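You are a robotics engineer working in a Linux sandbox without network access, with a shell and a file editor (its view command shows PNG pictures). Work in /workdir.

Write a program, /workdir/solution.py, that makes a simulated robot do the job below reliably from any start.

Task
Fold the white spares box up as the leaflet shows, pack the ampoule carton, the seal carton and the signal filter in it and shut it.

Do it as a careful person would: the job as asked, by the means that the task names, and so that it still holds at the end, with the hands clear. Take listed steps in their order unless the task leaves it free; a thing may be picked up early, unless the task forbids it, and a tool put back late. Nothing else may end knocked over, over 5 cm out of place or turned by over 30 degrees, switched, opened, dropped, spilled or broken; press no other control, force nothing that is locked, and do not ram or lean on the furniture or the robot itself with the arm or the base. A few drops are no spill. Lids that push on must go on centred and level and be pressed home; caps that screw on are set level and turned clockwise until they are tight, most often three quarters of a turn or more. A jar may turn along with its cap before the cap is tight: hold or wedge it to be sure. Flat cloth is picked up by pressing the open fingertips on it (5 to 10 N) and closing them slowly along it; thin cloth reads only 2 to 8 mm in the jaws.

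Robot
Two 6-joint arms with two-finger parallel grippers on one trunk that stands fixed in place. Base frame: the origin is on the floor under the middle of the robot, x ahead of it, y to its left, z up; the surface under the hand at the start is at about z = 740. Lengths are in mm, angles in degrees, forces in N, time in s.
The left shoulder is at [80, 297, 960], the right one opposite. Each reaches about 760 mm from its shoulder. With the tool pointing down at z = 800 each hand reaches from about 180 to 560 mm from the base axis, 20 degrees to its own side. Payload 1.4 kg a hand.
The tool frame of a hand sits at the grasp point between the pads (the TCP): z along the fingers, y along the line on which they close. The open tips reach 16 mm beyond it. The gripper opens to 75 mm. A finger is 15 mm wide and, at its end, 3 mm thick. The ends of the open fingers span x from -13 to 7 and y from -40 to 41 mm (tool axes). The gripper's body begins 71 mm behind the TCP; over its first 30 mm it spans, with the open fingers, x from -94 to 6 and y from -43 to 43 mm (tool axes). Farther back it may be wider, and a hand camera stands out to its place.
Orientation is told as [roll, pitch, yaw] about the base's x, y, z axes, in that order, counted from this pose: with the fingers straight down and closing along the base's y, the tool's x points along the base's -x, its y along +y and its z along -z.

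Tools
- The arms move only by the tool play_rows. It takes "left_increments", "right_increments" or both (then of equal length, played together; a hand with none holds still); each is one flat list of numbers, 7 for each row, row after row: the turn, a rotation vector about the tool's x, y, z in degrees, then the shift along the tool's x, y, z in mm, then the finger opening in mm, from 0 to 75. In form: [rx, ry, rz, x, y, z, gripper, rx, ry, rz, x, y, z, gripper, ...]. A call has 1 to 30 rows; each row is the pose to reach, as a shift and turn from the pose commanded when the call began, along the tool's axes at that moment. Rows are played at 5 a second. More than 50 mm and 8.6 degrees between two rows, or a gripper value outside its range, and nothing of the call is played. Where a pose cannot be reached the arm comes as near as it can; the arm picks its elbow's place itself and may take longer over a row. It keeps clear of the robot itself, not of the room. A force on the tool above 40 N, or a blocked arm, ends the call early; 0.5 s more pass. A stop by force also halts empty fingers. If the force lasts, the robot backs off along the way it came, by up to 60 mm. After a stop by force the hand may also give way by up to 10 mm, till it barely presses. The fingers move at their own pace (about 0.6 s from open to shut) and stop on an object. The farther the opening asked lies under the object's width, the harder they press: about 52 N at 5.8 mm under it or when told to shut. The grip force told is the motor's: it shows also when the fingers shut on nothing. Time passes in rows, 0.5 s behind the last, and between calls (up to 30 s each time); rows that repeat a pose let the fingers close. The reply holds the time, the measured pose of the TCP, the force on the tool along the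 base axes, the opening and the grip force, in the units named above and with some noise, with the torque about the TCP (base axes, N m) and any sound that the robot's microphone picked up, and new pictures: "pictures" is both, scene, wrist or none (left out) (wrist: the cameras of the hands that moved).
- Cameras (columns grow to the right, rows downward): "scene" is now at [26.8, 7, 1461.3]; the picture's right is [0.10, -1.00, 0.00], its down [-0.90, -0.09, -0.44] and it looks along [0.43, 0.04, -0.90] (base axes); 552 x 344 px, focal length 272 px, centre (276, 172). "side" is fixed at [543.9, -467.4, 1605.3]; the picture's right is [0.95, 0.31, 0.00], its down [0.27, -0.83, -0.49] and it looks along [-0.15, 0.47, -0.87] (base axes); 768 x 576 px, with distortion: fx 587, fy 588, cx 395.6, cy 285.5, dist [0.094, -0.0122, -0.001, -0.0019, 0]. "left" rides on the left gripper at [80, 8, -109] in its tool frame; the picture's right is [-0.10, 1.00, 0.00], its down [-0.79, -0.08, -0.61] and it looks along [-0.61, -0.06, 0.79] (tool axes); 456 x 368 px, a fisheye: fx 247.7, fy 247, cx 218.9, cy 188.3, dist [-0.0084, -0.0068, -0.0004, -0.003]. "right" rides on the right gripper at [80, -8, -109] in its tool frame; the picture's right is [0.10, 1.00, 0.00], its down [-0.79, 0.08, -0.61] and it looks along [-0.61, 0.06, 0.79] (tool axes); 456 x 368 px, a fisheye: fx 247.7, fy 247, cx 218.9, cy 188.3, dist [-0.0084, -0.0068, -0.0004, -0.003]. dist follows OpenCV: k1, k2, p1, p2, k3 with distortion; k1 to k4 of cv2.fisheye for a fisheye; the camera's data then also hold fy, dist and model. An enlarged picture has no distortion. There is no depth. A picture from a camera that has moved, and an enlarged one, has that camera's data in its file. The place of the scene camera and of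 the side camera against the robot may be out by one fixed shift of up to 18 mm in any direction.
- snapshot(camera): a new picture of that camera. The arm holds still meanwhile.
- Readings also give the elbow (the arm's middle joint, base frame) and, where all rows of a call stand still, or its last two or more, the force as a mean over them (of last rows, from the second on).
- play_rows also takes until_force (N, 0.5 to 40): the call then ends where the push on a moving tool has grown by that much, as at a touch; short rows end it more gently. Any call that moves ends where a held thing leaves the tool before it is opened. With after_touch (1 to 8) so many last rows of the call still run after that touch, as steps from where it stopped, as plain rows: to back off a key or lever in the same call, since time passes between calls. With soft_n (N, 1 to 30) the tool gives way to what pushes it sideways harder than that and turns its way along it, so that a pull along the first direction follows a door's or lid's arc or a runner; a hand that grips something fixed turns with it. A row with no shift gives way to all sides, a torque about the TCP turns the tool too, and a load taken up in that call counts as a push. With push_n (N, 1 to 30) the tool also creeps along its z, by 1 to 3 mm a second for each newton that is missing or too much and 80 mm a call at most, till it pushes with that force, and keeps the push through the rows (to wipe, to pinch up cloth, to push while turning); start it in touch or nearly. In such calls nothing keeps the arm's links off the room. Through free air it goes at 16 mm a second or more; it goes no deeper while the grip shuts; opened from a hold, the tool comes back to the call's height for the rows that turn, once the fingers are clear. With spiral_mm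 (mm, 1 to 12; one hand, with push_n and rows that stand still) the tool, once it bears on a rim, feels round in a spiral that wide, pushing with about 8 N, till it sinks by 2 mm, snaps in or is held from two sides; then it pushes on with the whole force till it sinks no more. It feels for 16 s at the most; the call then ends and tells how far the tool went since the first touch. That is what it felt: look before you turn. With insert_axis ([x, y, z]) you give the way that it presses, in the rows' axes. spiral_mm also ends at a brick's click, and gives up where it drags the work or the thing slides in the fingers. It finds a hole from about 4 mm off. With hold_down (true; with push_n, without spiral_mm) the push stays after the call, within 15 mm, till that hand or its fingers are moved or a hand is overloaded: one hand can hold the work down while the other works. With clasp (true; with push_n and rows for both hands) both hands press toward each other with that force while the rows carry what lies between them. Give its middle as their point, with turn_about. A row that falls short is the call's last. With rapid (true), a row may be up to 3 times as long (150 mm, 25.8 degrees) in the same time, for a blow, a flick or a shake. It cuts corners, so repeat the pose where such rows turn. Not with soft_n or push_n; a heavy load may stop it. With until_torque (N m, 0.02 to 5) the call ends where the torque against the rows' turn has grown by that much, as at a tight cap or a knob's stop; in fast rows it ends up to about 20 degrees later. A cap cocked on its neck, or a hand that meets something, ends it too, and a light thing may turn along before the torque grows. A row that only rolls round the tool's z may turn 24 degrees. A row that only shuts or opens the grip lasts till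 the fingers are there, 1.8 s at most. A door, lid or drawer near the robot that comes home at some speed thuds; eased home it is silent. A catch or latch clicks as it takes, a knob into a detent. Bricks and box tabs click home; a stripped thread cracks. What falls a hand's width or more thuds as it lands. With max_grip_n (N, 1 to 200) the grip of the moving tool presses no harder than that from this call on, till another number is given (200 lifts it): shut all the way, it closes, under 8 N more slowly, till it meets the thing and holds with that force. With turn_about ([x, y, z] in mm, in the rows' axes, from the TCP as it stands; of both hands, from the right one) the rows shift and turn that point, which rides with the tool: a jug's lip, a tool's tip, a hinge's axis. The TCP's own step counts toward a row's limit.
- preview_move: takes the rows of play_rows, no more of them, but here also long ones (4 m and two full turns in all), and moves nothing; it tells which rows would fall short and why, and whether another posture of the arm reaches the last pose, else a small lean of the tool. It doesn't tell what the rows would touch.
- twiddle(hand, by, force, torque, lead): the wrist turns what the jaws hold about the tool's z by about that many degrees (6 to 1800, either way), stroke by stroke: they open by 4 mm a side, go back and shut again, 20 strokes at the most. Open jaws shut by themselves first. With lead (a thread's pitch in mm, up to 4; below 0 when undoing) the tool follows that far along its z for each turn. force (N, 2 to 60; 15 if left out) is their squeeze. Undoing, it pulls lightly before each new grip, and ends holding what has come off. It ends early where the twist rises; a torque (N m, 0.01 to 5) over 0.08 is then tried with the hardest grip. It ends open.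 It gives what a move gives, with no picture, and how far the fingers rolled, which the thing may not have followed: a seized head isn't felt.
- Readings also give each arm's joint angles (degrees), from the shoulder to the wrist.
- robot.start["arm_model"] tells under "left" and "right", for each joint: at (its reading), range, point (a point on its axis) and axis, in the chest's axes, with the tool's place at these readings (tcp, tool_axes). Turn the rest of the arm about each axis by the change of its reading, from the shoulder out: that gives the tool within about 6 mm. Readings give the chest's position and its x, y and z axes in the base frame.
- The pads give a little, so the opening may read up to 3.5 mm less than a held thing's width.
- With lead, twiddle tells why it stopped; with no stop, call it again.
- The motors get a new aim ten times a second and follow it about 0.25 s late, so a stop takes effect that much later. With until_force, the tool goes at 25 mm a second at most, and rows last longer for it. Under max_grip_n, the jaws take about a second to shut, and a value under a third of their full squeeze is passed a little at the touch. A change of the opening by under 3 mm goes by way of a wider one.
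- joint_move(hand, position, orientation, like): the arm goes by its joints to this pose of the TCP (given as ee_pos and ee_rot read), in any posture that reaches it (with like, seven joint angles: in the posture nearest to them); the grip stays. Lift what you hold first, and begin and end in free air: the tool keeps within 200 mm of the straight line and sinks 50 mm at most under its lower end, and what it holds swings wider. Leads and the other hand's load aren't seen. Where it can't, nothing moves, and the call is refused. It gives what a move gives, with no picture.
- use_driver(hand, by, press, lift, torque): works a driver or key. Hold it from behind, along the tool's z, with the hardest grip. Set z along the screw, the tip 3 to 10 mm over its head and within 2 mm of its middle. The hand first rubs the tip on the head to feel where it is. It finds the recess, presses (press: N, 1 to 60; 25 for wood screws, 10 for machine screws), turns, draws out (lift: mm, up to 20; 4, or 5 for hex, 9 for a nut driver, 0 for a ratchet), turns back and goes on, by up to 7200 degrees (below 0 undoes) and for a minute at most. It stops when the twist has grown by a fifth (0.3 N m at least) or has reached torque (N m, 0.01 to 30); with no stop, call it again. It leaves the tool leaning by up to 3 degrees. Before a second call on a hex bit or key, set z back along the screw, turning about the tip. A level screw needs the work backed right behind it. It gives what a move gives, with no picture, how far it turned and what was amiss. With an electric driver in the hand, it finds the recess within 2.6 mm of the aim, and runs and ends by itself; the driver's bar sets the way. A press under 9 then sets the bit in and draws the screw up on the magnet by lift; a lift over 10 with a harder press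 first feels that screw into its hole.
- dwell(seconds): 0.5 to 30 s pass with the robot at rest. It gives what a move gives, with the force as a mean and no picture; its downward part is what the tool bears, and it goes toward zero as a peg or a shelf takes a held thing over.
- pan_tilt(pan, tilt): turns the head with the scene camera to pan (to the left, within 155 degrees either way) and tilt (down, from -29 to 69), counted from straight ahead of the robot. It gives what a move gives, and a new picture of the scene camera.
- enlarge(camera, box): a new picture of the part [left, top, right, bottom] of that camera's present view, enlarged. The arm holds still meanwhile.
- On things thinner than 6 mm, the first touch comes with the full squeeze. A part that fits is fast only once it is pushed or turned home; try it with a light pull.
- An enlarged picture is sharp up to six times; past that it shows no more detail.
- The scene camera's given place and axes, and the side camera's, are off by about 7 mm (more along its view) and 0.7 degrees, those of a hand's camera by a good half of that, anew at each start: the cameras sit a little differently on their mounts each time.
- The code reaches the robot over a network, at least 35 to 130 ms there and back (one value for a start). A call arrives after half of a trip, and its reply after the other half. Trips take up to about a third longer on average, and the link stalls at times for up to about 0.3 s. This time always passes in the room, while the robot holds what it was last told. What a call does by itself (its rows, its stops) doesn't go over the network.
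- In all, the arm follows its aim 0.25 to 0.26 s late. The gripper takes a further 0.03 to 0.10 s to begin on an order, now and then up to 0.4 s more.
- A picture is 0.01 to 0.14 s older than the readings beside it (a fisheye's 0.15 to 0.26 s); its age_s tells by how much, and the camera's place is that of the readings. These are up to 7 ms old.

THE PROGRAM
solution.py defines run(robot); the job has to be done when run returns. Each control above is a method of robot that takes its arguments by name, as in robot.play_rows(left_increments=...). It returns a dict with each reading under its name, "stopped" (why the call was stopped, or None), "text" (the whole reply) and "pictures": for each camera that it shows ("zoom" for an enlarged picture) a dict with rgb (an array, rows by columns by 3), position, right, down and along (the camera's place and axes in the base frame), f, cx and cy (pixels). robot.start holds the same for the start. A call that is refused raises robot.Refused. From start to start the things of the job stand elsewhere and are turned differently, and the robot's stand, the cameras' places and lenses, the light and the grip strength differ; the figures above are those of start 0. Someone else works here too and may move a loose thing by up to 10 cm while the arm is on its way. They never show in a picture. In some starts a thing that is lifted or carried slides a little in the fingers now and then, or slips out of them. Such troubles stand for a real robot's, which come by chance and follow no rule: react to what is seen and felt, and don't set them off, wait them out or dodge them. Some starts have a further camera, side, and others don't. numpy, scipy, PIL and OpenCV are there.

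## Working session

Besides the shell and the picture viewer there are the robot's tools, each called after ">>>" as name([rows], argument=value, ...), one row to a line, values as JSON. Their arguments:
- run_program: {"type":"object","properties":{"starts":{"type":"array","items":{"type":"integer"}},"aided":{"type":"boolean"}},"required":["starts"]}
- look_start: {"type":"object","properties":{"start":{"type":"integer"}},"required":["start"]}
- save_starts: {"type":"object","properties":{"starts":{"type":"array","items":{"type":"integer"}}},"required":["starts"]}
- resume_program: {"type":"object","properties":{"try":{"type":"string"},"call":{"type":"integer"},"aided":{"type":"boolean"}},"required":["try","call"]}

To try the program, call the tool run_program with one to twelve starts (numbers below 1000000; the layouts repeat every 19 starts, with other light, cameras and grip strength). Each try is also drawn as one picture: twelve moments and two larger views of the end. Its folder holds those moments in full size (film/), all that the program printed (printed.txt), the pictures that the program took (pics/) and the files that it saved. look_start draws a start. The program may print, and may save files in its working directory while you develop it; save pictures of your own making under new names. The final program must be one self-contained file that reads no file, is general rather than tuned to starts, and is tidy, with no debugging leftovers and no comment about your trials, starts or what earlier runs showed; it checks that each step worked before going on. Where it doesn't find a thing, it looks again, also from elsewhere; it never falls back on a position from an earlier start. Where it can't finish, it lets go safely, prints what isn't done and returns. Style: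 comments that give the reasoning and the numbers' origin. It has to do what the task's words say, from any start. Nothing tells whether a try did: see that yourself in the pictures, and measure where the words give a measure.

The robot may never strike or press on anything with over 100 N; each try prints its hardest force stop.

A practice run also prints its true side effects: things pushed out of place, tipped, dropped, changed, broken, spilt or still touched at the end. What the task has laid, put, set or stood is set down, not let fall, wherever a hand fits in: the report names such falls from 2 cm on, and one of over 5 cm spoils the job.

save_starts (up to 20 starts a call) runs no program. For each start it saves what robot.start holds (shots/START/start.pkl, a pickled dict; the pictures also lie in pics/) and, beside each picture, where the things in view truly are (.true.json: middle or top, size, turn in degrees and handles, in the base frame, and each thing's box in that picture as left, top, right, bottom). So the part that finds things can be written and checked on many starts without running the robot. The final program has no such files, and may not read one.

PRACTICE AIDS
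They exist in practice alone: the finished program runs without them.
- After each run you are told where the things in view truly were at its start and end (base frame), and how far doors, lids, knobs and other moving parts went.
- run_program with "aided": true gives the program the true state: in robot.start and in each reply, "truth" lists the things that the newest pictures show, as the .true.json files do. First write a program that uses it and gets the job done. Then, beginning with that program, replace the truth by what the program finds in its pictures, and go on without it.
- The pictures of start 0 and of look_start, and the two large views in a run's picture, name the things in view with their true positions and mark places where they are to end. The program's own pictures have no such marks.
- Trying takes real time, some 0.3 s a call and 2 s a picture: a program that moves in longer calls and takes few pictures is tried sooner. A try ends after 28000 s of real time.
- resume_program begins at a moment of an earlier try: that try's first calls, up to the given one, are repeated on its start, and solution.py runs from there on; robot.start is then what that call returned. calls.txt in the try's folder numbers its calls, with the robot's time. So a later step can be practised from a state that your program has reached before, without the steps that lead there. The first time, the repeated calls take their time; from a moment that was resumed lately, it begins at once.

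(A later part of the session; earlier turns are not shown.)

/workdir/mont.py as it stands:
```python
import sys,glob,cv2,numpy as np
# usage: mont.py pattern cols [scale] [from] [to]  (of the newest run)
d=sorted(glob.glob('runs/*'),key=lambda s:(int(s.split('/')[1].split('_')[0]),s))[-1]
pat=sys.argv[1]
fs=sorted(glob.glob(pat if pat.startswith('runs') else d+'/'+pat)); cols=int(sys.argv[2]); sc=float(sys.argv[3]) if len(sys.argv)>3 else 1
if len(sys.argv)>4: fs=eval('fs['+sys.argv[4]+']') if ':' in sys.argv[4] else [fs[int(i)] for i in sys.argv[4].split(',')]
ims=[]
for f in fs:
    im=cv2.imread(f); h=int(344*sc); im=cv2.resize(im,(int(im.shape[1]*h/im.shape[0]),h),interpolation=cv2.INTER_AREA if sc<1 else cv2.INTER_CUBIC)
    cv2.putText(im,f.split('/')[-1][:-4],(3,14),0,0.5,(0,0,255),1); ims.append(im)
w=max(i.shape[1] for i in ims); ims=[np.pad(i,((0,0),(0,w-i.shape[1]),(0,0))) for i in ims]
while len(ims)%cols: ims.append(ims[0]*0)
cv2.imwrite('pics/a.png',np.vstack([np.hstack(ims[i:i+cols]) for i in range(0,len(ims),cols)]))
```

```bash
cd /workdir && grep -h " ear[-+]" runs/057_start*/log.txt | grep -v look | cut -c1-110 | awk '{print}' | head -40; X='s-|s\+' W=200 ./l4 57 15 225 292 | cut -c1-230 | tail -45
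```

```text
front ear- r t575 [-88.1 -32.9  34. ] F [1.4 4.1 2.5] g 1.9 53.1 s-=91 fe-=159 be-=-10 bw=-1 | 356 -63 742 y-2
front ear+ r t600 [ 84.2 -36.   33.3] F [ 0.9 -0.6  0.6] g 2.1 53.1 s+=90 fe+=157 be-=-10 | 356 -63 742 y-2 t0
back ear- l t638 [-84.5  35.   35.4] F [ 2.4 -3.5  0.1] g 1.7 52.9 s-=89 s+=84 fe-=90 fe+=88 be-=158 fw=-4 top
back ear+ l t668 [84.9 36.5 35.9] F [ 0.5 -1.5  0.5] g 2.1 48.6 s-=88 s+=89 fe-=90 fe+=88 be-=92 be+=157 fw=-1
front ear- r t557 [-84.3 -36.4  33.7] F [1.5 1.1 2.1] g 1.9 52.6 s-=90 fe-=157 be-=-12 be+=-8 | 369 -76 742 y0
front ear+ r t581 [ 84.8 -35.1  35.8] F [ 1.8  1.9 -1.1] g 2.2 52.8 s+=89 fe+=157 be-=-12 be+=-8 bw=-1 lid=1 |
back ear- l t618 [-86.3  29.2  34.6] F [ 3.  -7.8  0.6] g 1.7 52.8 s-=89 s+=87 fe-=90 fe+=90 be-=159 fw=-6 top
back ear+ l t647 [87.6 35.3 34.9] F [ 3.  -3.7  1.4] g 2.3 53.3 s-=88 s+=90 fe-=90 fe+=90 be-=91 be+=157 | 364
front ear- r t438 [-85.6 -36.   33.8] F [-0.3  0.7 -1.4] g 1.7 57.7 s-=90 fe-=157 be-=-12 be+=1 bw=-3 lid=2 | 
front ear+ r t462 [ 84.4 -36.   33.9] F [0.8 1.1 0.6] g 1.9 57.7 s+=89 fe+=158 be-=-12 be+=1 bw=-2 lid=1 | 353
back ear- l t499 [-89.6  29.2  35.7] F [ 3.6 -7.7 -1.4] g 1.9 58.0 s-=89 s+=84 fe-=90 fe+=92 be-=159 fw=-6 top
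back ear+ l t528 [86.9 35.5 34.8] F [ 5.4 -3.7 -0. ] g 2.0 57.7 s+=90 fe-=90 fe+=92 be-=92 be+=158 | 347 -68 7
front ear- r t514 [-82.7 -34.2  35.2] F [1.1 1.8 1.8] g 1.9 57.4 s-=90 fe-=157 be-=-8 be+=-2 | 368 -80 742 y0 
front ear+ r t538 [ 81.6 -36.9  36.7] F [-3.2 -1.8  1.4] g 2.0 57.0 s+=90 fe+=158 be-=-8 be+=-2 | 368 -80 741 
back ear- l t574 [-87.1  38.3  36.2] F [-0.5  0.8 -1. ] g 1.9 57.1 s-=88 s+=86 fe-=91 fe+=90 be-=158 fw=-7 top
back ear+ l t602 [86.6 35.5 39.8] F [ 3.3 -3.3  1. ] g 2.1 57.1 s-=88 s+=90 fe-=91 fe+=90 be-=88 be+=157 | 366
front ear+ l t517 [ 85.1 -33.4  35.1] F [-2.4  2.   1.5] g 2.1 52.0 s+=90 fe+=158 be-=-15 be+=-12 | 354 85 742
front ear- l t542 [-86.5 -36.8  36.7] F [-2.9  1.5  1.2] g 2.1 51.9 s-=90 fe-=158 be-=-15 be+=-12 | 354 85 741
back ear+ r t579 [88.7 37.  33.7] F [-0.  -0.2 -0.1] g 0.0 39.9 s-=89 s+=85 fe-=90 fe+=90 be+=-10 fw=-2 | 354 
back ear- r t609 [-85.6  36.3  37. ] F [-2.6 -1.3  2.1] g 1.9 51.8 s-=90 s+=85 fe-=90 fe+=90 be-=157 | 354 86 
back ear+ r t648 [86.2 32.  35.5] F [-3.1 -6.8 -0.1] g 2.0 52.6 s-=89 s+=88 fe-=90 fe+=90 be-=91 be+=158 fw=-5
front ear+ r t916 [ 86.3 -37.3  36.7] F [2.3 2.  3.1] g 2.2 52.0 s+=89 fe+=157 be-=-44 be+=-13 | 332 -67 742 y
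back ear- l t954 [-83.9  35.4  34.8] F [ 1.6 -3.3 -0.5] g 0.4 40.0 s-=89 s+=89 fe-=-44 fe+=88 be-=-44 | 332 -6
back ear+ l t984 [82.6 37.7 35.1] F [-5.2  1.7  1. ] g 1.9 52.1 s-=89 s+=90 fe-=-44 fe+=88 be+=158 | 332 -67 7
back ear- l t1023 [-86.2  39.6  33.9] F [-1.3  3.   1.1] g 0.0 38.9 s-=89 s+=89 fe-=-44 fe+=88 be-=-44 be+=91 
back ear- l t1068 [-85.2  36.7  34.4] F [ 0.5 -0.6 -0.1] g 0.1 35.2 s-=89 s+=89 fe-=-44 fe+=88 be-=-44 be+=91 
back ear- l t1108 [-84.6  37.2  33.1] F [ 0.5 -2.   0.4] g 0.0 39.9 s-=89 s+=89 fe-=-44 fe+=88 be-=-44 be+=91 
front ear- r t683 [-86.5 -33.5  36.3] F [2.7 4.8 1.7] g 1.9 59.8 s-=91 fe-=158 be-=-12 bw=-3 lid=2 | 349 -70 7
front ear+ r t707 [ 83.8 -37.6  39. ] F [-1.9 -0.4  2.9] g 2.1 55.8 s+=89 fe+=157 be-=-12 | 349 -70 742 y-2 t0
back ear- l t743 [-85.1  30.6  35.9] F [ 3.6 -6.9  0.8] g 2.1 60.0 s-=89 s+=85 fe-=90 fe+=89 be-=158 fw=-6 top
back ear+ l t773 [83.6 37.6 33.8] F [-2.5  1.1  0.7] g 1.7 59.8 s-=89 s+=90 fe-=90 fe+=89 be-=91 be+=157 | 345
front ear- r t691 [-83.3 -36.6  34. ] F [-0.5  1.3  0.3] g 2.0 55.7 s-=90 fe-=157 be-=-11 be+=-7 bw=-2 lid=1 |
front ear+ r t716 [ 78.  -35.5  34.1] F [-6.7  0.2  1.4] g 2.0 56.6 s+=89 fe+=157 be-=-11 be+=-7 bw=-1 lid=1 |
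back ear- l t752 [-83.4  40.7  32.7] F [ 0.8  0.6 -0.1] g 0.0 43.4 s-=88 s+=87 fe-=89 fe+=89 be-=-11 | 364 -68
back ear+ l t782 [83.9 35.5 32.7] F [-0.7 -1.4  0.5] g 2.1 56.0 s-=88 s+=89 fe-=89 fe+=89 be+=158 fw=-1 | 364 
back ear- l t819 [-85.9  45.4  32.6] F [-1.7  6.8  0.4] g 0.0 42.8 s-=88 s+=87 fe-=89 fe+=89 be-=-11 be+=89 | 
back ear- l t856 [-83.1  38.6  32.8] F [ 0.9 -3.9 -0.7] g 0.0 43.2 s-=88 s+=87 fe-=89 fe+=89 be-=-11 be+=89 | 
back ear- l t894 [-83.5  40.7  32.3] F [0.5 0.4 0.3] g 0.5 42.7 s-=88 s+=87 fe-=89 fe+=89 be-=-11 be+=89 | 364
back ear- l t931 [-83.9  41.2  31.9] F [0.1 0.4 1.2] g 0.0 39.6 s-=88 fe-=89 fe+=89 be-=-11 be+=89 | 364 -67 7
```

```bash
cd /workdir && cat src/arm.py; sed -n 1,48p src/dev.py
```

```text
# ---------------------------------------------------------------- the arms
JOINTS = [0, 1, 3, 4, 5, 6]                         # the third of the seven readings is no joint
STIFFNESS = np.array([80.0, 80, 80, 12, 10, 10])    # N m/rad, from pressing on the table: command against reading
FLEX = np.array([0.03, 0.03, 0.05, 0.45, 0.5, 0.45])  # degrees per N m that a joint bends without its motor reading it
TIP = np.array([0.0, 0.0, 16.0])                    # the fingers' end, in the tool frame
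# What is unknown of an arm, and by how much: joint zeros, further flex under its own weight, shift and turn of its
# foot, shift and turn of its camera.
UNKNOWN = np.array([1, 1.5, 1, 4, 4, 4] + [0.01, 0.05, 0.1, 0.3, 0.4, 0.01] + [25, 25, 10, 0.5, 1.2, 1] + [4] * 3 + [0.5] * 3)
WORK = np.array([370.0, 0.0, TABLE])                # the foot's turn is counted about the middle of the work


@dataclass
class Pose:
    """Where a hand truly is to be, and the force that it is to exert there at the tool point `at`."""
    p: np.ndarray
    R: np.ndarray
    gap: float
    push: np.ndarray = field(default_factory=lambda: np.zeros(3))
    at: np.ndarray = field(default_factory=lambda: TIP)

    def but(self, **changes):
        return replace(self, **changes)

    def raised(self, height):
        return replace(self, p=self.p + height * UP, push=np.zeros(3))

    def toward(self, other, t):
        """Part of the way to another pose. The fingers go at once: they take small steps badly."""
        return Pose(self.p + t * (other.p - self.p), rv(t * to_rv(other.R @ self.R.T)) @ self.R, other.gap,
                    self.push + t * (other.push - self.push), self.at + t * (other.at - self.at))


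def touching(point, R, gap, at=TIP, push=(0, 0, 0)):
    """The pose that has the tool point `at` on this point."""
    at = np.array(at, float)
    return Pose(point - R @ at, R, gap, np.array(push, float), at)


def finger_points(gap, side):
    """Corners of one finger in the tool frame: 3 mm thick at its end, widening toward the gripper's body."""
    return np.array([(x, side * (gap / 2 + y), z) for x, y, z in [
        (6, 0, 16), (6, 3.5, 16), (-7, 0, 16), (-7, 3.5, 16), (6, 0, -70), (6, 24, -70), (-94, 0, -60), (-94, 22, -70)]])


def block(xs, ys, zs):
    return np.array([(x, y, z) for x in xs for y in ys for z in zs], float)


BODY = block((6, -94), (-63, 63), (-71, -160))      # as wide as the robot's own guard takes it to be
JAWS = block((6, -70), (-57, 57), (-20, -71))       # likewise
LENS = block((65, 95), (-23, 23), (-94, -124))
HAND = np.r_[BODY, JAWS, LENS]
PLATFORM = block((-200, 165), (-400, 400), (840,))      # the top of the robot's platform, from where its guard stops a hand


class Arm:
    """One arm: its kinematics, its errors as the hand camera shows them, its readings and its aim."""

    def __init__(self, name, start):
        model, chest = start['arm_model'][name], np.array(start['chest position'])
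        self.name, self.side = name, 1 if name == 'left' else -1
        self.q0, self.limits = np.array(model['at'])[JOINTS], np.array(model['range'])[JOINTS]
        self.points = np.array(model['point'])[JOINTS] + chest
        self.axes = np.array([unit(model['axis'][j]) for j in JOINTS])
        self.p0, self.R0 = model['tcp'] + chest, Rot.from_matrix(np.array(model['tool_axes']).T).as_matrix()
        self.skew = [np.cross(np.eye(3), axis) for axis in self.axes]
        # The arm lies in an upright plane; there its links are complex numbers (outward + i upward), the hand pointing down.
        centre = self.points[5] + self.axes[5] * ((self.points[4] - self.points[5]) @ self.axes[5])
        plane = np.cross(self.axes[1], UP) + 1j * UP
        self.wrist, self.shoulder = (centre - self.p0) @ self.R0, (self.points[1] - self.points[0]) @ plane
        self.links = np.diff(np.r_[self.points[1:4], [centre]] @ plane) * [1, 1, -1j / np.exp(1j * np.angle(self.R0[:, 2] @ plane))]
        self.sense = np.sign([self.axes[0] @ UP, 1, 1, 1, self.axes[4] @ plane.real, self.axes[5] @ self.R0[:, 2]])
        self.zero = np.zeros(6)
        self.zero = self.q0 - self.solve(self.p0, self.R0)[0]
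        self.error = np.zeros(len(UNKNOWN))
        self.read(start)
        self.sent = self.told                       # the commanded pose, in the robot's own reckoning
        self.goal, self.trim, self.in_step = Pose(self.p, self.R, 75), np.zeros(3), False
        view = View(start['pictures'][name])
        self.mount = (view.p - self.told[0]) @ self.told[1], self.told[1].T @ view.R

    def chain(self, q):
        """The tool's place and axes, and each joint's point and axis, at these joint angles."""
        R, t, points, axes = np.eye(3), np.zeros(3), [], []
        for K, axis, point, d in zip(self.skew, self.axes, self.points, np.radians(q - self.q0)):
            points.append(R @ point + t)
            axes.append(R @ axis)
            Q = np.eye(3) + np.sin(d) * K + (1 - np.cos(d)) * K @ K
            t, R = t + R @ (point - Q @ point), R @ Q
        return R @ self.p0 + t, R @ self.R0, np.array(points), np.array(axes)

    def solve(self, p, R):
        """Joint angles for a pose, and by how much (mm) the wrist is within the reach of upper arm and forearm."""
        upper, fore, last = self.links
        wrist = p + R @ self.wrist - self.points[0]
        bearing = np.arctan2(wrist[1], wrist[0])
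        out, across = np.array([np.cos(bearing), np.sin(bearing), 0]), np.array([-np.sin(bearing), np.cos(bearing), 0])
        pitch = np.arctan2(-R[:, 2] @ out, -R[2, 2])
        span = wrist @ out + 1j * wrist[2] - self.shoulder - last * np.exp(-1j * pitch)
        inner = np.arccos(np.clip((abs(span) ** 2 - abs(upper) ** 2 - abs(fore) ** 2) / (2 * abs(upper * fore)), -1, 1))
        elbow = inner + np.angle(fore / upper)
        shoulder = np.angle((upper + fore * np.exp(-1j * elbow)) / span)
        hinge = np.sin(pitch) * UP - np.cos(pitch) * out
        q = [bearing, shoulder, elbow, pitch - shoulder - elbow, np.arcsin(R[:, 2] @ across), np.arctan2(-hinge @ R[:, 1], hinge @ R[:, 0])]
        return self.sense * np.degrees(q) + self.zero, abs(upper) + abs(fore) - abs(span)

    def torques(self, q, force, at):
        """What a force on the tool point `at` does to the joints, and what the arm's own weight does (N m)."""
        p, R, points, axes = self.chain(q)
        masses = [(1, (points[1] + points[2]) / 2, 15), (2, (points[2] + points[3]) / 2, 12), (3, points[4], 6),
                  (5, p + R @ [-30, 0, -100], 9)]   # last joint that bears it, place, weight in N: rough guesses do
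        weight = sum(-cross(axes, place - points)[:, 2] * newtons * (np.arange(6) <= last) for last, place, newtons in masses)
        return cross(axes, p + R @ at - points) @ force / 1000, weight / 1000

    def truly(self, q, load, weight, error):
        """The tool's true pose at these readings."""
        p, R, _, _ = self.chain(q + error[:6] + error[6:12] * weight + FLEX * (weight + load))
        turn = rv(error[15:18])
        return WORK + turn @ (p - WORK) + error[12:15], turn @ R

    def camera(self, p, R, error):
        return p + R @ (self.mount[0] + error[18:21]), R @ rv(error[21:24]) @ self.mount[1]

    def joints(self, pose):
        """The joint command that brings about a pose and its push, and the reach that is left."""
        turn = rv(self.error[15:18])
        p = WORK + turn.T @ (pose.p - WORK - self.error[12:15])
        q, spare = self.solve(p, turn.T @ pose.R)
        load, weight = self.torques(q, -pose.push, pose.at)
        return q - self.error[:6] - self.error[6:12] * weight - FLEX * (weight + load) - np.degrees(load / STIFFNESS), spare

    def command(self, pose):
        """The pose to ask for, in the robot's own reckoning."""
        q = np.clip(self.joints(pose.but(p=pose.p + self.trim))[0], *(self.limits + [2, -2]).T)
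        return Pose(*self.chain(q)[:2], pose.gap)

    def eased(self, pose):
        """High up or far out the hand cannot point straight down. This leans it outward, as far as it must."""
        axis = unit(np.cross(pose.p - self.points[0], UP))
        for lean in range(0, 40, 4):
            leaning = pose.but(R=rv(lean * axis) @ pose.R)
            q, spare = self.joints(leaning)
            if q[3] < self.limits[3, 1] - 6 and spare > 5:
                return leaning
        return pose

    def read(self, reply):
        key = self.name + '_'
        self.told = np.array(reply[key + 'ee_pos']), Rot.from_euler('xyz', reply[key + 'ee_rot'], degrees=True).as_matrix() @ DOWN
        self.q = self.solve(*self.told)[0]
        self.force, self.gap, self.grip = np.array(reply[key + 'contact_force']), reply[key + 'finger_gap'], reply[key + 'grasp_force']
        self.load, self.weight = self.torques(self.q, self.force, np.zeros(3))
        self.load += self.chain(self.q)[3] @ reply[key + 'ft_torque']
        self.p, self.R = self.truly(self.q, self.load, self.weight, self.error)

    def point(self, at):
        return self.p + np.asarray(at, float) @ self.R.T

    def calibrate(self, sightings):
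        """Fit the arm's errors to where its camera truly was: (joints, weight, place, axes, information) each."""
        # The model is good to about half a millimetre and 0.15 degrees, however good a picture is.
        floor = np.diag([0.5] * 3 + [0.15] * 3) ** 2
        scales = [np.linalg.cholesky(np.linalg.inv(np.linalg.inv(s[4] + 1e-3 * np.eye(6)) / 4 + floor)).T for s in sightings]

        def misses(error):
            out = [error / UNKNOWN]
            for (q, weight, p, R, _), scale in zip(sightings, scales):
                p1, R1 = self.camera(*self.truly(q, 0, weight, error), error)
                out.append(scale @ np.r_[p - p1, to_rv(R @ R1.T)])
            return np.concatenate(out)

        result = least_squares(misses, self.error, loss='soft_l1', f_scale=2, x_scale=UNKNOWN, ftol=1e-3)
        self.error = result.x
        self.p, self.R = self.truly(self.q, self.load, self.weight, self.error)
        self.goal = Pose(self.p, self.R, self.goal.gap)
        return np.sqrt(np.mean(result.fun[len(UNKNOWN):].reshape(-1, 6) ** 2, 1))

    def park(self):
        """Beside the table's near corner, out of the scene camera's view of it."""
        return Pose(np.array([250.0, 520 * self.side, 930]), DOWN, self.goal.gap)


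class Rig:
    """The robot, moved by true poses."""

    def __init__(self, robot):
        self.robot, self.clicks = robot, 0
        self.arms = [Arm(name, robot.start) for name in ('left', 'right')]

    def call(self, control, **arguments):
        try:
            reply = getattr(self.robot, control)(**arguments)
        except self.robot.Refused as refusal:
            raise Trouble('%s was refused: %s' % (control, refusal))
        self.clicks += sum(line.count('click') for line in reply['text'].splitlines() if line.startswith('heard'))
        if 'clock' in reply:
            for arm in self.arms:
                arm.read(reply)
        return reply

    def other(self, arm):
        return self.arms[arm is self.arms[0]]

    def play(self, paths, **options):
        """Play a row for each pose, of one arm or of both together. Tells whether the rows ran to their end."""
        count = max(map(len, paths.values()))
        ahead = {arm: [arm.command(pose) for pose in path + path[-1:] * (count - len(path))] for arm, path in paths.items()}
        for arm, path in paths.items():
            arm.goal = path[-1]
        slips = 0
        while all(ahead.values()):
            ahead = self.in_rows(ahead)
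            arguments, played = {}, 30
            for arm, rows in ahead.items():
                p, R = arm.sent
                arguments[arm.name + '_increments'] = [float(x) for row in rows[:30] for x in (*to_rv(R.T @ row.R), *(row.p - p) @ R, row.gap)]
                arm.sent = rows[:30][-1].p, rows[:30][-1].R
            reply = self.call('play_rows', **arguments, **options)
            if reply['stopped'] or 'out of reach' in reply['text']:
                short = max(np.linalg.norm(arm.sent[0] - arm.told[0]) for arm in paths)
                for arm in paths:
                    arm.sent, arm.in_step = arm.told, False
                # Card that only brushes both pads counts as held, and its going stops the call. The rest is then played on.
                slip = re.search(r'row (\d+).*left the tool', reply['text'])
                if slip and slips < 4:
                    played, slips = int(slip[1]) - 1, slips + 1
                elif reply['stopped'] or short > 12:
                    for arm in paths:
                        arm.goal = Pose(arm.p, arm.R, arm.goal.gap)
                    return False
            ahead = {arm: rows[played:] for arm, rows in ahead.items()}
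        return True

    @staticmethod
    def in_rows(commands):
        """The same commands with more between them where need be: a row may be 50 mm and 8.6 degrees long."""
        rows = {arm: [] for arm in commands}
        for step in zip(*commands.values()):
            starts = [rows[arm][-1] if rows[arm] else Pose(*arm.sent, 0) for arm in commands]
            parts = 1 + int(max(max(np.linalg.norm(b.p - a.p) / 49, np.linalg.norm(to_rv(b.R @ a.R.T)) / 8.5) for a, b in zip(starts, step)))
            for arm, a, b in zip(commands, starts, step):
                rows[arm] += [a.toward(b, (k + 1) / parts) for k in range(parts)]
        return rows

    @staticmethod
    def line(start, *poses, speed=120, spin=40):
        """Rows, five a second, that go through these poses at this speed (mm/s) and spin (degrees/s)."""
        rows = []
        for a, b in zip((start,) + poses, poses):
            count = int(max(np.linalg.norm(b.p - a.p) / speed, np.linalg.norm(to_rv(b.R @ a.R.T)) / spin) * 5 - 1e-6) + 1
            rows += [a.toward(b, (k + 1) / count) for k in range(count)]
        return rows

    def go(self, arm, *poses, speed=120, spin=40, **options):
        return self.play({arm: self.line(arm.goal, *poses, speed=speed, spin=spin)}, **options)

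    def must(self, arm, *poses, **options):
        if not self.go(arm, *poses, **options):
            raise Trouble('the %s hand was stopped on its way' % arm.name)

    def together(self, goals, speed, spin=15):
        """Both hands, each to its pose, so that they arrive at the same time."""
        count = max(len(self.line(arm.goal, pose, speed=speed, spin=spin)) for arm, pose in goals.items())
        if not self.play({arm: [arm.goal.toward(pose, (k + 1) / count) for k in range(count)] for arm, pose in goals.items()}):
            raise Trouble('the hands were stopped on their way')

    def insist(self, goals):
        """The same, and then lower the aims till the hands are as low as they should be, with up to 14 N more."""
        for _ in range(5):
            self.together(goals, 30)
            high = {arm: (arm.point(pose.at) - pose.p - pose.R @ pose.at)[2] for arm, pose in goals.items()}
            if max(high.values()) < 2.5:
                break
            for arm in goals:
                arm.trim[2] = max(arm.trim[2] - np.clip(high[arm], -4, 10), -30)

    def settle(self, arm):
        """Friction leaves the hand a millimetre or three short; aim that much farther from now on."""
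        arm.trim = arm.trim + np.clip(arm.goal.p - arm.p, -4, 4)

    def travel(self, arm, pose, height):
        """Up to a clear height, across, and down to a pose in free air."""
        arm.trim = np.zeros(3)
        start, end = [arm.eased(end.raised(max(0, height - end.p[2]))) for end in (arm.goal, pose)]
        rows = self.line(arm.goal, start, speed=200)
        if not arm.in_step:     # after a stop the commanded pose is unknown, and only a joint move sets it anew
            self.play({arm: rows})
            log('  resync', arm.name, arm.sent[0] - arm.told[0])  # DEV
            arm.sent, rows = arm.told, []
            with suppress(Trouble):
                self.call('joint_move', hand=arm.name, position=arm.told[0].tolist(), like=np.insert(arm.q, 2, 0).tolist(),
                          orientation=Rot.from_matrix(arm.told[1] @ DOWN).as_euler('xyz', degrees=True).tolist())
                arm.in_step = True
        # The hand turns as its joints would, so that the wrist never has to pass its stop.
        (q0, _), (q1, _) = arm.joints(start), arm.joints(end)
        ways = [arm.eased(start.toward(end, t).but(R=arm.truly(q0 + t * (q1 - q0), 0, 0, arm.error)[1])) for t in (0.25, 0.5, 0.75)]
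        rows += self.line(start, *ways, end, speed=230, spin=42) + self.line(end, pose, speed=200)
        if not self.play({arm: rows}):
            raise Trouble('the %s hand was stopped on its way' % arm.name)

    def cover(self, view, arm, margin):
        """Mark what an arm hides in a view."""
        for side in (-1, 1):
            view.hide(arm.point(finger_points(arm.gap, side)), margin)
        view.hide(arm.point(block((6, -30, -94), (-46, 46), (-71, -100))), margin)
        if np.linalg.norm(view.p - arm.point(arm.mount[0])) > 30:
            view.hide(arm.point(np.r_[LENS, block((0, -75), (-30, 30), (-100, -200))]), margin)
            points = arm.chain(arm.q)[2]
            for a, b in zip(points[1:4], points[2:5]):
                view.hide(np.r_[a + block(*[(-50, 50)] * 3), b + block(*[(-50, 50)] * 3)], margin)

    def hand_view(self, arm, doubt, margin=5):
        """A picture of a hand's camera, placed by the calibrated arm."""
        view = View(self.call('snapshot', camera=arm.name)['pictures'][arm.name], doubt)
        view.p, view.R = arm.camera(arm.p, arm.R, arm.error)
        return self.covered(view, margin)

    def covered(self, view, margin):
        if view.fisheye is None:
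            view.hide(PLATFORM, 4)
        for arm in self.arms:
            self.cover(view, arm, margin)
        return view

    def rest(self):
        self.call('dwell', seconds=0.5)     # a fisheye's picture is up to a quarter of a second old


# ---------------------------------------------------------------- DEV
import pickle, base64
np.set_printoptions(precision=1, suppress=True, linewidth=220)
def log(*a):
    with open('log.txt', 'a') as f: print(*a, file=f)
LONG = {'side-':'left side','side+':'right side','front ear-':'left front ear','front ear+':'right front ear','back ear-':'left back ear','back ear+':'right back ear','front':'front wall','top':'wall top','inner':'inner wall','back':'back wall','lid':'lid','wing-':'left lid wing','wing+':'right lid wing','flap':'lid flap'}
SHORT = {k: k.replace('front ear','fe').replace('back ear','be').replace('side','s').replace('wing','w').replace('front','fw').replace('inner','iw').replace('back','bw').replace('flap','fl') for k in LONG}
class Count:
    misses = []; last = {}; clock = 0; truth = {}; pics = 0
    def __init__(s, robot, n=0): s._r = robot; s.n = n
    def __getattr__(s, k):
        f = getattr(s._r, k)
        if k in ('start', 'Refused'): return f
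        def call(**kw):
            s.n += 1; r = f(**kw); Count.clock = r.get('clock', Count.clock)
            Count.truth = {t['name'].replace('white spares box ', ''): t for t in r.get('truth') or []} or Count.truth
            for l in r['text'].split('\n'):
                if l and not l.startswith(('clock', 'left_', 'right_', 'chest', 'head', 'stops so far', 'left joints', 'right joints', 'taken', 'waited')) and 'of its own' not in l: log('    >', k, l[:200])
            return r
        return call
def T(names=None):
    t = Count.truth; b = t.get('white spares box')
    return ' '.join('%s=%.0f' % (SHORT[k], t[v]['now']) for k, v in LONG.items() if v in t and (k in names if names else abs(t[v]['now']) >= 1)) + (' | %d %d %d y%d t%d' % (*b['centre'], b['yaw'], b['tilt']) if b else '')
def state(job, tag, arm, astride, name):
    log(name, tag, 't%.0f' % Count.clock, np.array(astride.measured(arm)), 'N %.0f Fe %.0f' % (arm.force[2], arm.force @ astride.inward), 'g', arm.gap, arm.grip, 'lag %.0f' % np.linalg.norm(arm.sent[0] - arm.told[0]), T([name]).split(' y')[0][:-4])
def hand(job, tag, arm, at=TIP):
    log(tag, arm.name[0], 't%.0f' % Count.clock, job.box.local(arm.point(at)), 'F', arm.force @ job.box.R, 'g', arm.gap, arm.grip, T())
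def draw(view, box, S=2):
    im = view.rgb[..., ::-1].copy(); im[view.hidden > 0] = im[view.hidden > 0] // 2 + np.uint8([40, 0, 0])
    im = cv2.resize(im, None, fx=S, fy=S, interpolation=cv2.INTER_CUBIC)
    _, _, px, n, _ = visible_edges(view, box)
    if len(px):
        ok = steps(view, px, n, 1)[1].max(1) > STEP
        for p, o in zip(px, ok): cv2.circle(im, tuple(np.round(((p + .5) * S - .5) * 16).astype(int).tolist()), 16, (0, 200, 0) if o else (0, 0, 255), -1, cv2.LINE_AA, 4)
    return im
def noted(item):
    t = Count.truth.get(item.name); log('  item', item.name, item.p[:2], item.yaw, 't%.0f' % Count.clock, t and ('TRUE', t['centre'], t['yaw'], t['tilt']))
def keep(job, views, loose):
    with open('views.pkl', 'ab') as f:
        pickle.dump((Count.pics + 1, job.rig.robot.n, [{**{k: x for k, x in v.__dict__.items() if k not in ('level', 'rgb', 'hidden')}, 'hidden': cv2.imencode('.png', v.hidden)[1]} for v in views], job.box.__dict__, dict(loose), {k: Count.truth[v]['now'] for k, v in LONG.items() if v in Count.truth}, Count.truth.get('white spares box')), f)
def seen(b, views, error):
    Count.pics += 1
    ims = [draw(v, b) for v in views]; ims = [cv2.resize(i, (i.shape[1] * 600 // i.shape[0], 600), interpolation=cv2.INTER_AREA) for i in ims]
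    cv2.imwrite('fit%03d.jpg' % Count.pics, np.hstack(ims))
    log('  look%d' % Count.pics, *['%d/%d' % support(v, b, reach=1) for v in views], b.o - [0, 0, TABLE], 'y%.1f' % b.yaw, ' '.join('%s=%.0f' % (SHORT[k], a) + ('?' if error[k] > 2 else '') for k, a in b.angle.items() if abs(a) >= 1), '  TRUE', T())
def zoom(job, P, w=110, cam='scene'):
```

```bash
cd /workdir && sed -n 248,283p runs/057_start15/log.txt | cut -c1-260
```

```text
flap  twist 58.6 t952 [29.3  1.8 -0.9] N 22 Fe -2 g 60.8 11.1 lag 45 fl=23 | 390 -74
flap  twist 53.8 t954 [27.6  2.  -0.9] N 24 Fe -2 g 55.0 2.5 lag 44 fl=34 | 390 -74
flap  twist 45.0 t956 [27.2  2.  -1.1] N 24 Fe -2 g 47.3 4.9 lag 44 fl=49 | 389 -74
flap  twist 37.3 t959 [25.9  2.1 -0.7] N 24 Fe -3 g 39.1 3.6 lag 44 fl=61 | 389 -75
flap  twist 29.1 t962 [27.   1.8 -1. ] N 25 Fe 0 g 29.8 1.7 lag 43 fl=76 | 389 -75
  look55 104/121 92/125 458/531 [392.  -71.7   0.1] y0.6 fw=90 top=83 iw=99 fl=39 s-=87 fe-=93 be-=92 w-=92 s+=91 fe+=92 be+=90 w+=91   TRUE s-=89 s+=89 be-=91 be+=90 top=78 iw=100 w-=93 w+=89 fl=38 | 389 -76 742 y1 t0
flap land 42.2 t969 [39.6  1.6  1.8] N 23 Fe -0 g 75.1 0.0 lag 43 fl=38 | 389 -76
flap  fold 112 gap 33.2 t973 [39.8  1.5 19.7] N 19 Fe -4 g 33.2 1.7 lag 52 fl=112 | 389 -76
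  look56 120/146 94/125 465/524 [394.3 -71.9   0.3] y0.7 fw=90 top=83 iw=99 fl=58 s-=86 fe-=93 be-=91 w-=91 s+=91 fe+=92 be+=90 w+=91   TRUE s-=89 s+=89 be-=91 be+=90 top=78 iw=100 w-=93 w+=89 fl=58 | 389 -76 741 y1 t0
MARK raise_back 627 975.6
  look57 243/355 95/127 529/590 [392.2 -72.5   0. ] y0.7 fw=90 top=83 iw=99 fl=57 s-=86 fe-=93 be-=91 w-=91 s+=91 fe+=92 be+=90 w+=91   TRUE s-=89 s+=89 fe-=90 be-=91 be+=90 top=78 w-=93 w+=89 fl=58 | 389 -76 741 y1 t0
swing l t992 [ -0.1 201.3 179. ] F [-1.6 -2.8 -6. ] g 2.4 53.4 s-=89 s+=89 fe-=90 fe+=90 be+=90 fw=90 top=78 iw=100 bw=47 lid=9 fl=37 | 389 -75 741 y1 t0
off l t995 [ -0.7 284.1 142.3] F [ 0.1 -0.9 -1.5] g 39.9 0.0 s-=89 s+=89 fe-=90 fe+=90 be-=91 be+=90 fw=90 top=78 iw=100 bw=15 fl=49 | 389 -74 741 y1 t0
    > play_rows stopped in row 23 (left hand): the force on the tool passed its limit at 40 N (the readings are from after the stop); the commanded pose is now the measured one
TROUBLE the left hand was stopped on its way s-=89 s+=89 be-=90 be+=90 fw=90 top=78 iw=100 bw=33 lid=10 w+=89 fl=58 | 391 -102 745 y-2 t2
  resync left [-2.  -1.2 -1.9]
  look58 542/603 [ 395.4 -100.9    0.1] y-2.0 fw=90 top=83 iw=99 bw=9 lid=10 fl=57 s-=86 fe-=93 be-=91 w-=92 s+=92 fe+=91 be+=90 w+=90   TRUE fe-=90 fe+=90 fw=90 top=78 iw=100 w-=93 fl=58 | 391 -105 741 y-2 t0
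arrange () fine False fits 70 target [335. -40.] 0.0 score 20
move_box right ['side+', -20, -1] room 29
  look59 336/418 253/370 554/623 [393.3 -98.1  -0.6] y-2.0 fw=90 top=83 iw=99 bw=11 lid=8 fl=56 s-=88 fe-=93 be-=91 w-=92 s+=89 fe+=92 be+=90 w+=89   TRUE s+=89 fe-=90 fe+=90 be+=90 fw=90 top=78 iw=100 bw=14 w+=89 fl=58 | 391 -105 741 y-2 t0
  look60 38/458 45/524 81/571 [369.5 -48.9  -0.2] y-6.3 fw=90 top=83 iw=99 bw=9 lid=9 fl=57 s-=86 fe-=93 be-=91 w-=93 s+=93 fe+=91 be+=90 w+=90   TRUE s+=89 fe+=90 be-=90 be+=90 fw=90 top=78 iw=100 bw=14 lid=4 w+=89 fl=58 | 391 -105 741 y-2 t0
TROUBLE the box is not where it was thought to be s+=89 fe+=90 be-=90 be+=90 fw=90 top=78 iw=100 bw=14 lid=4 w+=89 fl=58 | 391 -105 741 y-2 t0
  look61 539/607 [ 395.6 -100.8    0.1] y-2.1 fw=90 top=83 iw=99 bw=8 lid=11 fl=57 s-=85 fe-=93 be-=91 w-=92 s+=92 fe+=91 be+=90 w+=89   TRUE fe-=90 fe+=90 fw=90 top=78 iw=100 w-=93 fl=58 | 391 -105 741 y-2 t0
arrange () fine False fits 69 target [315. -10.] 0.0 score 24
move_box right ['side+', -20, -1] room 28
  look62 338/424 221/335 554/623 [393.8 -98.   -0.5] y-2.0 fw=90 top=83 iw=99 bw=10 lid=9 fl=56 s-=87 fe-=93 be-=91 w-=92 s+=90 fe+=92 be+=90 w+=89   TRUE s+=89 fe-=90 fe+=90 be+=90 fw=90 top=78 iw=100 bw=14 w+=89 fl=58 | 391 -105 741 y-2 t0
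  look63 34/443 48/393 3/580 [317.    8.4   0.1] y5.5 fw=90 top=83 iw=99 bw=9 lid=11 fl=57 s-=85 fe-=93 be-=91 w-=92 s+=92 fe+=91 be+=90 w+=89   TRUE s-=89 s+=89 fe+=90 be-=90 be+=90 fw=90 top=78 iw=100 bw=14 lid=4 w+=89 | 391 -105 741 y-2 t0
TROUBLE the box is not where it was thought to be s-=89 s+=89 fe+=90 be-=90 be+=90 fw=90 top=78 iw=100 bw=14 lid=4 w+=89 | 391 -105 741 y-2 t0
  look64 538/607 [ 395.3 -100.8   -0. ] y-2.1 fw=90 top=83 iw=99 bw=9 lid=9 fl=57 s-=86 fe-=93 be-=91 w-=92 s+=92 fe+=91 be+=90 w+=89   TRUE fe-=90 fe+=90 fw=90 top=78 iw=100 w-=93 fl=58 | 391 -105 741 y-2 t0
arrange () fine False fits 70 target [325. -10.] 0.0 score 25
move_box right ['side+', -20, -1] room 29
  look65 332/416 221/331 543/624 [393.1 -98.6  -0.6] y-2.1 fw=90 top=83 iw=99 bw=11 lid=8 fl=56 s-=88 fe-=93 be-=91 w-=93 s+=89 fe+=92 be+=90 w+=89   TRUE s+=89 fe-=90 fe+=90 be+=90 fw=90 top=78 iw=100 bw=14 w+=89 fl=58 | 391 -105 741 y-2 t0
  look66 29/316 52/387 2/579 [319.9  12.7   0.1] y5.5 fw=90 top=83 iw=99 bw=9 lid=9 fl=57 s-=86 fe-=93 be-=91 w-=92 s+=92 fe+=91 be+=90 w+=89   TRUE s-=89 s+=89 fe+=90 be-=90 be+=90 fw=90 top=78 iw=100 bw=14 lid=4 w+=89 | 391 -105 741 y-2 t0
TROUBLE the box is not where it was thought to be s-=89 s+=89 fe+=90 be-=90 be+=90 fw=90 top=78 iw=100 bw=14 lid=4 w+=89 | 391 -105 741 y-2 t0
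  look67 537/607 [ 395.2 -100.8    0. ] y-2.1 fw=90 top=83 iw=99 bw=9 lid=9 fl=57 s-=86 fe-=93 be-=91 w-=92 s+=92 fe+=91 be+=90 w+=89   TRUE fe-=90 fe+=90 fw=90 top=78 iw=100 w-=93 fl=58 | 391 -105 741 y-2 t0
Traceback (most recent call last):
```

```bash
cd /workdir && grep -h "^    >" runs/057_start*/log.txt | sed 's/[0-9.]\+/N/g' | cut -c1-200 | sort | uniq -c | sort -rn | head -30; for s in 3 13; do grep -n -B6 -A2 "^TROUBLE the left" runs/057_start$s/log.txt | cut -c1-220; done
```

```text
     10     > play_rows stopped in row N (left hand): the force on the tool passed its limit at N N (the readings are from after the stop); the commanded pose is now the measured one
      8     > play_rows right hand out of reach, approached as far as the arm can: row N (row N: the arm would meet the robot's body; short by N mm and N degrees)
      7     > play_rows stopped in row N (right hand): the arm was blocked (hand on something outside); the commanded pose is now the measured one
      7     > play_rows heard: click, click
      3     > play_rows stopped in row N (right hand): the force on the tool passed its limit at N N (the readings are from after the stop); the commanded pose is now the measured one
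      2     > play_rows stopped in row N (right hand): the held thing left the tool; the commanded pose is now the measured one
      1     > play_rows left hand out of reach, approached as far as the arm can: row N (row N: the arm would meet the robot's body; short by N mm and N degrees)
80-arrange ['side+', 'right', 55, 1] fine False fits -15 target [296.4  32.3] -14.284454389801807 score -6
81-move_box left [40] room 30
82-  look12 194/194 243/287 183/192 [287.3  32.1   0.5] y-14.3 s+=54   TRUE s+=51 | 278 32 741 y-13 t0
83-arrange ['side+', 'right', 55, 1] fine False fits -14 target [297.3  32.1] -14.28681177239075 score -5
84-move_box left [40] room 30
85-    > play_rows stopped in row 3 (left hand): the force on the tool passed its limit at 40 N (the readings are from after the stop); the commanded pose is now the measured one
86:TROUBLE the left hand was stopped on its way s+=51 | 278 32 741 y-13 t0
87-  resync left [ 0.2 -0.2  4. ]
88-  look13 369/379 [288.2  31.1  -0.1] y-14.2 s+=54   TRUE  | 278 32 741 y-13 t0
20-down seal carton r t179 [ -89.8 -380.     3.1] F [ 1.4 -0.3  2.1] g 40.3 30.1  | 441 20 741 y15 t0
21-  item seal carton [ 454.  -376.8] 1.0 t182 ('TRUE', [450.0, -369.0, 750.0], 1.0, 0)
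22-MARK raise_sides 121 182.1
23-arrange ['side-', 'left', 55, 1] fine False fits 10 target [420.6  27.4] 15.302736672295385 score 13
24-move_box left [0] room 30
25-    > play_rows stopped in row 3 (left hand): the force on the tool passed its limit at 40 N (the readings are from after the stop); the commanded pose is now the measured one
26:TROUBLE the left hand was stopped on its way  | 441 20 741 y15 t0
27-  resync left [ 0.5 -0.2  7.5]
28-  look3 487/487 [440.5  12.4  -0.1] y15.3    TRUE  | 441 20 741 y15 t0
29-arrange ['side-', 'left', 55, 1] fine False fits 10 target [410.5  27.4] 15.284455480197435 score 20
30-move_box left [0] room 30
31-    > play_rows stopped in row 3 (left hand): the force on the tool passed its limit at 40 N (the readings are from after the stop); the commanded pose is now the measured one
32:TROUBLE the left hand was stopped on its way  | 441 20 741 y15 t0
33-  resync left [ 2.5 -1.   6. ]
34-  look4 487/487 [440.5  12.4  -0.1] y15.3    TRUE  | 441 20 741 y15 t0
```

```bash
cd /workdir && for s in 2 3 13 15 16 17 19 28; do grep -n -B1 "stopped in row\|out of reach" runs/057_start$s/log.txt | grep -v '^--' | sed 's/the force on the tool passed.*/FORCE/; s/the arm was blocked.*/BLOCKED/; s/out of reach.*(row/OOR/; s/> play_rows//; s/stopped in//' | cut -c1-110 | paste - - | sed "s/^/$s: /"; done; ls runs/057_start15/film | head -20
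```

```text
2: 55-  look11 130/145 249/282 276/316 [ 379.9 -128.7    0.1] y14.8 s-=8 s+=88   TRUE s-=7 | 368 -125 741 y15 t0	56:     right hand OOR 4: the arm would meet the robot's body; short by 10.0 mm and 2.0 degrees)
2: 61-  look13 155/174 280/312 271/310 [ 368.7 -135.5    0.3] y12.7 s-=7 s+=88   TRUE s-=7 be+=-13 | 358 -132 742	62:     right hand OOR 3: the arm would meet the robot's body; short by 6.0 mm and 1.0 degrees)
2: 67-  look15 157/176 281/311 270/309 [ 365.8 -135.7    0.1] y12.3 s-=7 s+=89   TRUE s-=7 be+=-13 | 356 -133 742	68:     right hand OOR 3: the arm would meet the robot's body; short by 13.0 mm and 3.0 degrees)
2: 77-  look19 151/168 299/329 281/319 [ 383.  -131.8   -0.1] y14.6 s-=7 s+=89   TRUE s-=7 | 372 -128 742 y14 t0	78:     right hand OOR 4: the arm would meet the robot's body; short by 18.0 mm and 4.0 degrees)
2: 87-  look23 150/167 299/330 280/318 [ 384.2 -132.5    0.1] y14.6 s-=7 s+=89   TRUE s-=7 | 373 -129 742 y14 t0	88:     right hand OOR 4: the arm would meet the robot's body; short by 16.0 mm and 3.0 degrees)
2: 97-  look27 152/169 298/328 282/320 [ 384.6 -131.9    0.1] y14.8 s-=7 s+=89   TRUE s-=7 | 374 -129 742 y15 t0	98:     right hand OOR 4: the arm would meet the robot's body; short by 15.0 mm and 3.0 degrees)
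2: 107-  look31 153/169 296/327 281/319 [ 384.2 -131.2    0. ] y14.7 s-=7 s+=89   TRUE s-=7 | 373 -128 742 y14 t0	108:     right hand OOR 4: the arm would meet the robot's body; short by 16.0 mm and 3.0 degrees)
2: 123-  look36 127/140 201/218 136/143 [372.9 -12.3   0.2] y7.8 s-=10 s+=89   TRUE s-=10 s+=89 be+=-13 | 365 -9 	124:     left hand OOR 3: the arm would meet the robot's body; short by 9.0 mm and 2.0 degrees)
3: 84-move_box left [40] room 30	85:      row 3 (left hand): FORCE
3: 123-  look26 133/146 261/285 293/319 [376.5 -81.1   0. ] y13.9 s-=5 s+=87   TRUE s-=5 | 370 -80 742 y15 t0	124:     right hand OOR 4: the arm would meet the robot's body; short by 19.0 mm and 4.0 degrees)
3: 135-side-  shut 63.5 t530 [20.1  3.8 -2.5] N 24 Fe -0 g 66.0 3.8 lag 43 s-=5 | 375 -83	136:      row 2 (right hand): FORCE
13: 24-move_box left [0] room 30	25:      row 3 (left hand): FORCE
13: 30-move_box left [0] room 30	31:      row 3 (left hand): FORCE
13: 139-rolled r t721 [-22.  -44.4  30. ] F [-0.2  0.3  3.9] g 38.1 1.4 s-=91 s+=91 fe-=90 fe+=90 be-=92 be+=90 fw	140:      row 3 (right hand): the held thing left the tool; the commanded pose is now the measured one
13: 141:      row 1 (right hand): the held thing left the tool; the commanded pose is now the measured one	206-  look45 209/261 270/320 444/504 [316.5 -77.8  -0.3] y0.3 fw=90 top=83 iw=99 s-=88 fe-=93 be-=94 s+=89 fe+
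13: 207:      row 4 (left hand): FORCE	
15: 25-side+  shut 60.8 t170 [22.3  1.6 -2.8] N 25 Fe -2 g 63.4 12.2 lag 96 s+=-0 | 333 -112	26:      row 22 (right hand): BLOCKED
15: 35-side+  shut 63.9 t195 [24.1  1.3 -2.5] N 25 Fe -3 g 65.9 8.4 lag 95 s+=2 | 331 -114	36:      row 22 (right hand): BLOCKED
15: 46-side+  shut 58.2 t220 [20.2  1.5 -2.3] N 25 Fe -4 g 61.2 13.7 lag 95 s+=3 | 327 -116	47:      row 22 (right hand): BLOCKED
15: 56-side+  shut 65.1 t244 [25.4  1.6 -0.5] N 25 Fe -3 g 67.8 12.3 lag 83 s+=13 | 323 -116	57:      row 22 (right hand): BLOCKED
15: 74-side+ land 38.7 t290 [38.6  2.5  1.2] N 22 Fe -3 g 75.0 0.0 lag 53 s+=44 | 318 -110	75:      row 23 (right hand): BLOCKED
15: 260-off l t995 [ -0.7 284.1 142.3] F [ 0.1 -0.9 -1.5] g 39.9 0.0 s-=89 s+=89 fe-=90 fe+=90 be-=91 be+=90 fw=90	261:      row 23 (left hand): FORCE
16: 20-side-  shut 64.6 t154 [15.   5.4 -2. ] N 26 Fe -1 g 64.7 2.9 lag 44 s-=0 | 376 -60	21:      row 2 (right hand): FORCE
16: 88-side+ land 41.8 t362 [42.   6.4  1.4] N 25 Fe -3 g 74.8 0.0 lag 64 s+=48 | 340 -75	89:      row 22 (right hand): BLOCKED
16: 136-wing+ land 34.5 t634 [36.9  2.3 -1.8] N 27 Fe -0 g 74.7 0.8 lag 53 w+=1 | 339 -53	137:      row 1 (left hand): FORCE
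17: 106-side+ land 38.5 t439 [39.   2.8  1.2] N 23 Fe 0 g 75.0 0.0 lag 60 s+=44 | 363 -97	107:      row 23 (right hand): BLOCKED
19: 29-side+ land 19.5 t191 [16.   0.7 -2. ] N 26 Fe 0 g 74.9 0.0 lag 41 s+=0 | 405 124	30:      row 2 (left hand): FORCE
19: 42-side+ land 19.5 t226 [16.7  2.1 -2.3] N 25 Fe -1 g 74.3 0.1 lag 39 s+=2 | 405 122	43:      row 2 (left hand): FORCE
19: 45-side+  shut 60.6 t229 [15.   1.8 -2.5] N 25 Fe -3 g 60.7 0.1 lag 28 s+=2 | 406 123	46:      row 2 (left hand): FORCE
19: 55-side+  shut 60.7 t249 [21.2  1.6 -0.6] N 27 Fe -4 g 64.7 13.9 lag 35 s+=15 | 408 123	56:      row 6 (left hand): FORCE
28: 25-side- land 19.5 t170 [20.   3.3 -3. ] N 24 Fe -1 g 74.6 0.0 lag 50 s-=0 | 420 -64	26:      row 4 (right hand): FORCE
00_0s.png
01_41s.png
02_92s.png
03_123s.png
04_201s.png
05_314s.png
06_435s.png
07_572s.png
08_707s.png
09_873s.png
10_1049s.png
11_1130s.png
```

```bash
cd /workdir && python3 mont.py 'runs/057_start15/fit0[56][90].jpg' 1 0.7 && python3 - <<'E'
import cv2,numpy as np
a=cv2.imread('/workdir/runs/057_start15/fit059.jpg');b=cv2.imread('/workdir/runs/057_start15/fit060.jpg')
W=max(a.shape[1],b.shape[1]); im=np.vstack([np.pad(r,((0,0),(0,W-r.shape[1]),(0,0))) for r in (a,b)]); cv2.imwrite('/workdir/pics/a.png',cv2.resize(im,None,fx=.7,fy=.7,interpolation=cv2.INTER_AREA))
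E
```

```text
(no output)
```

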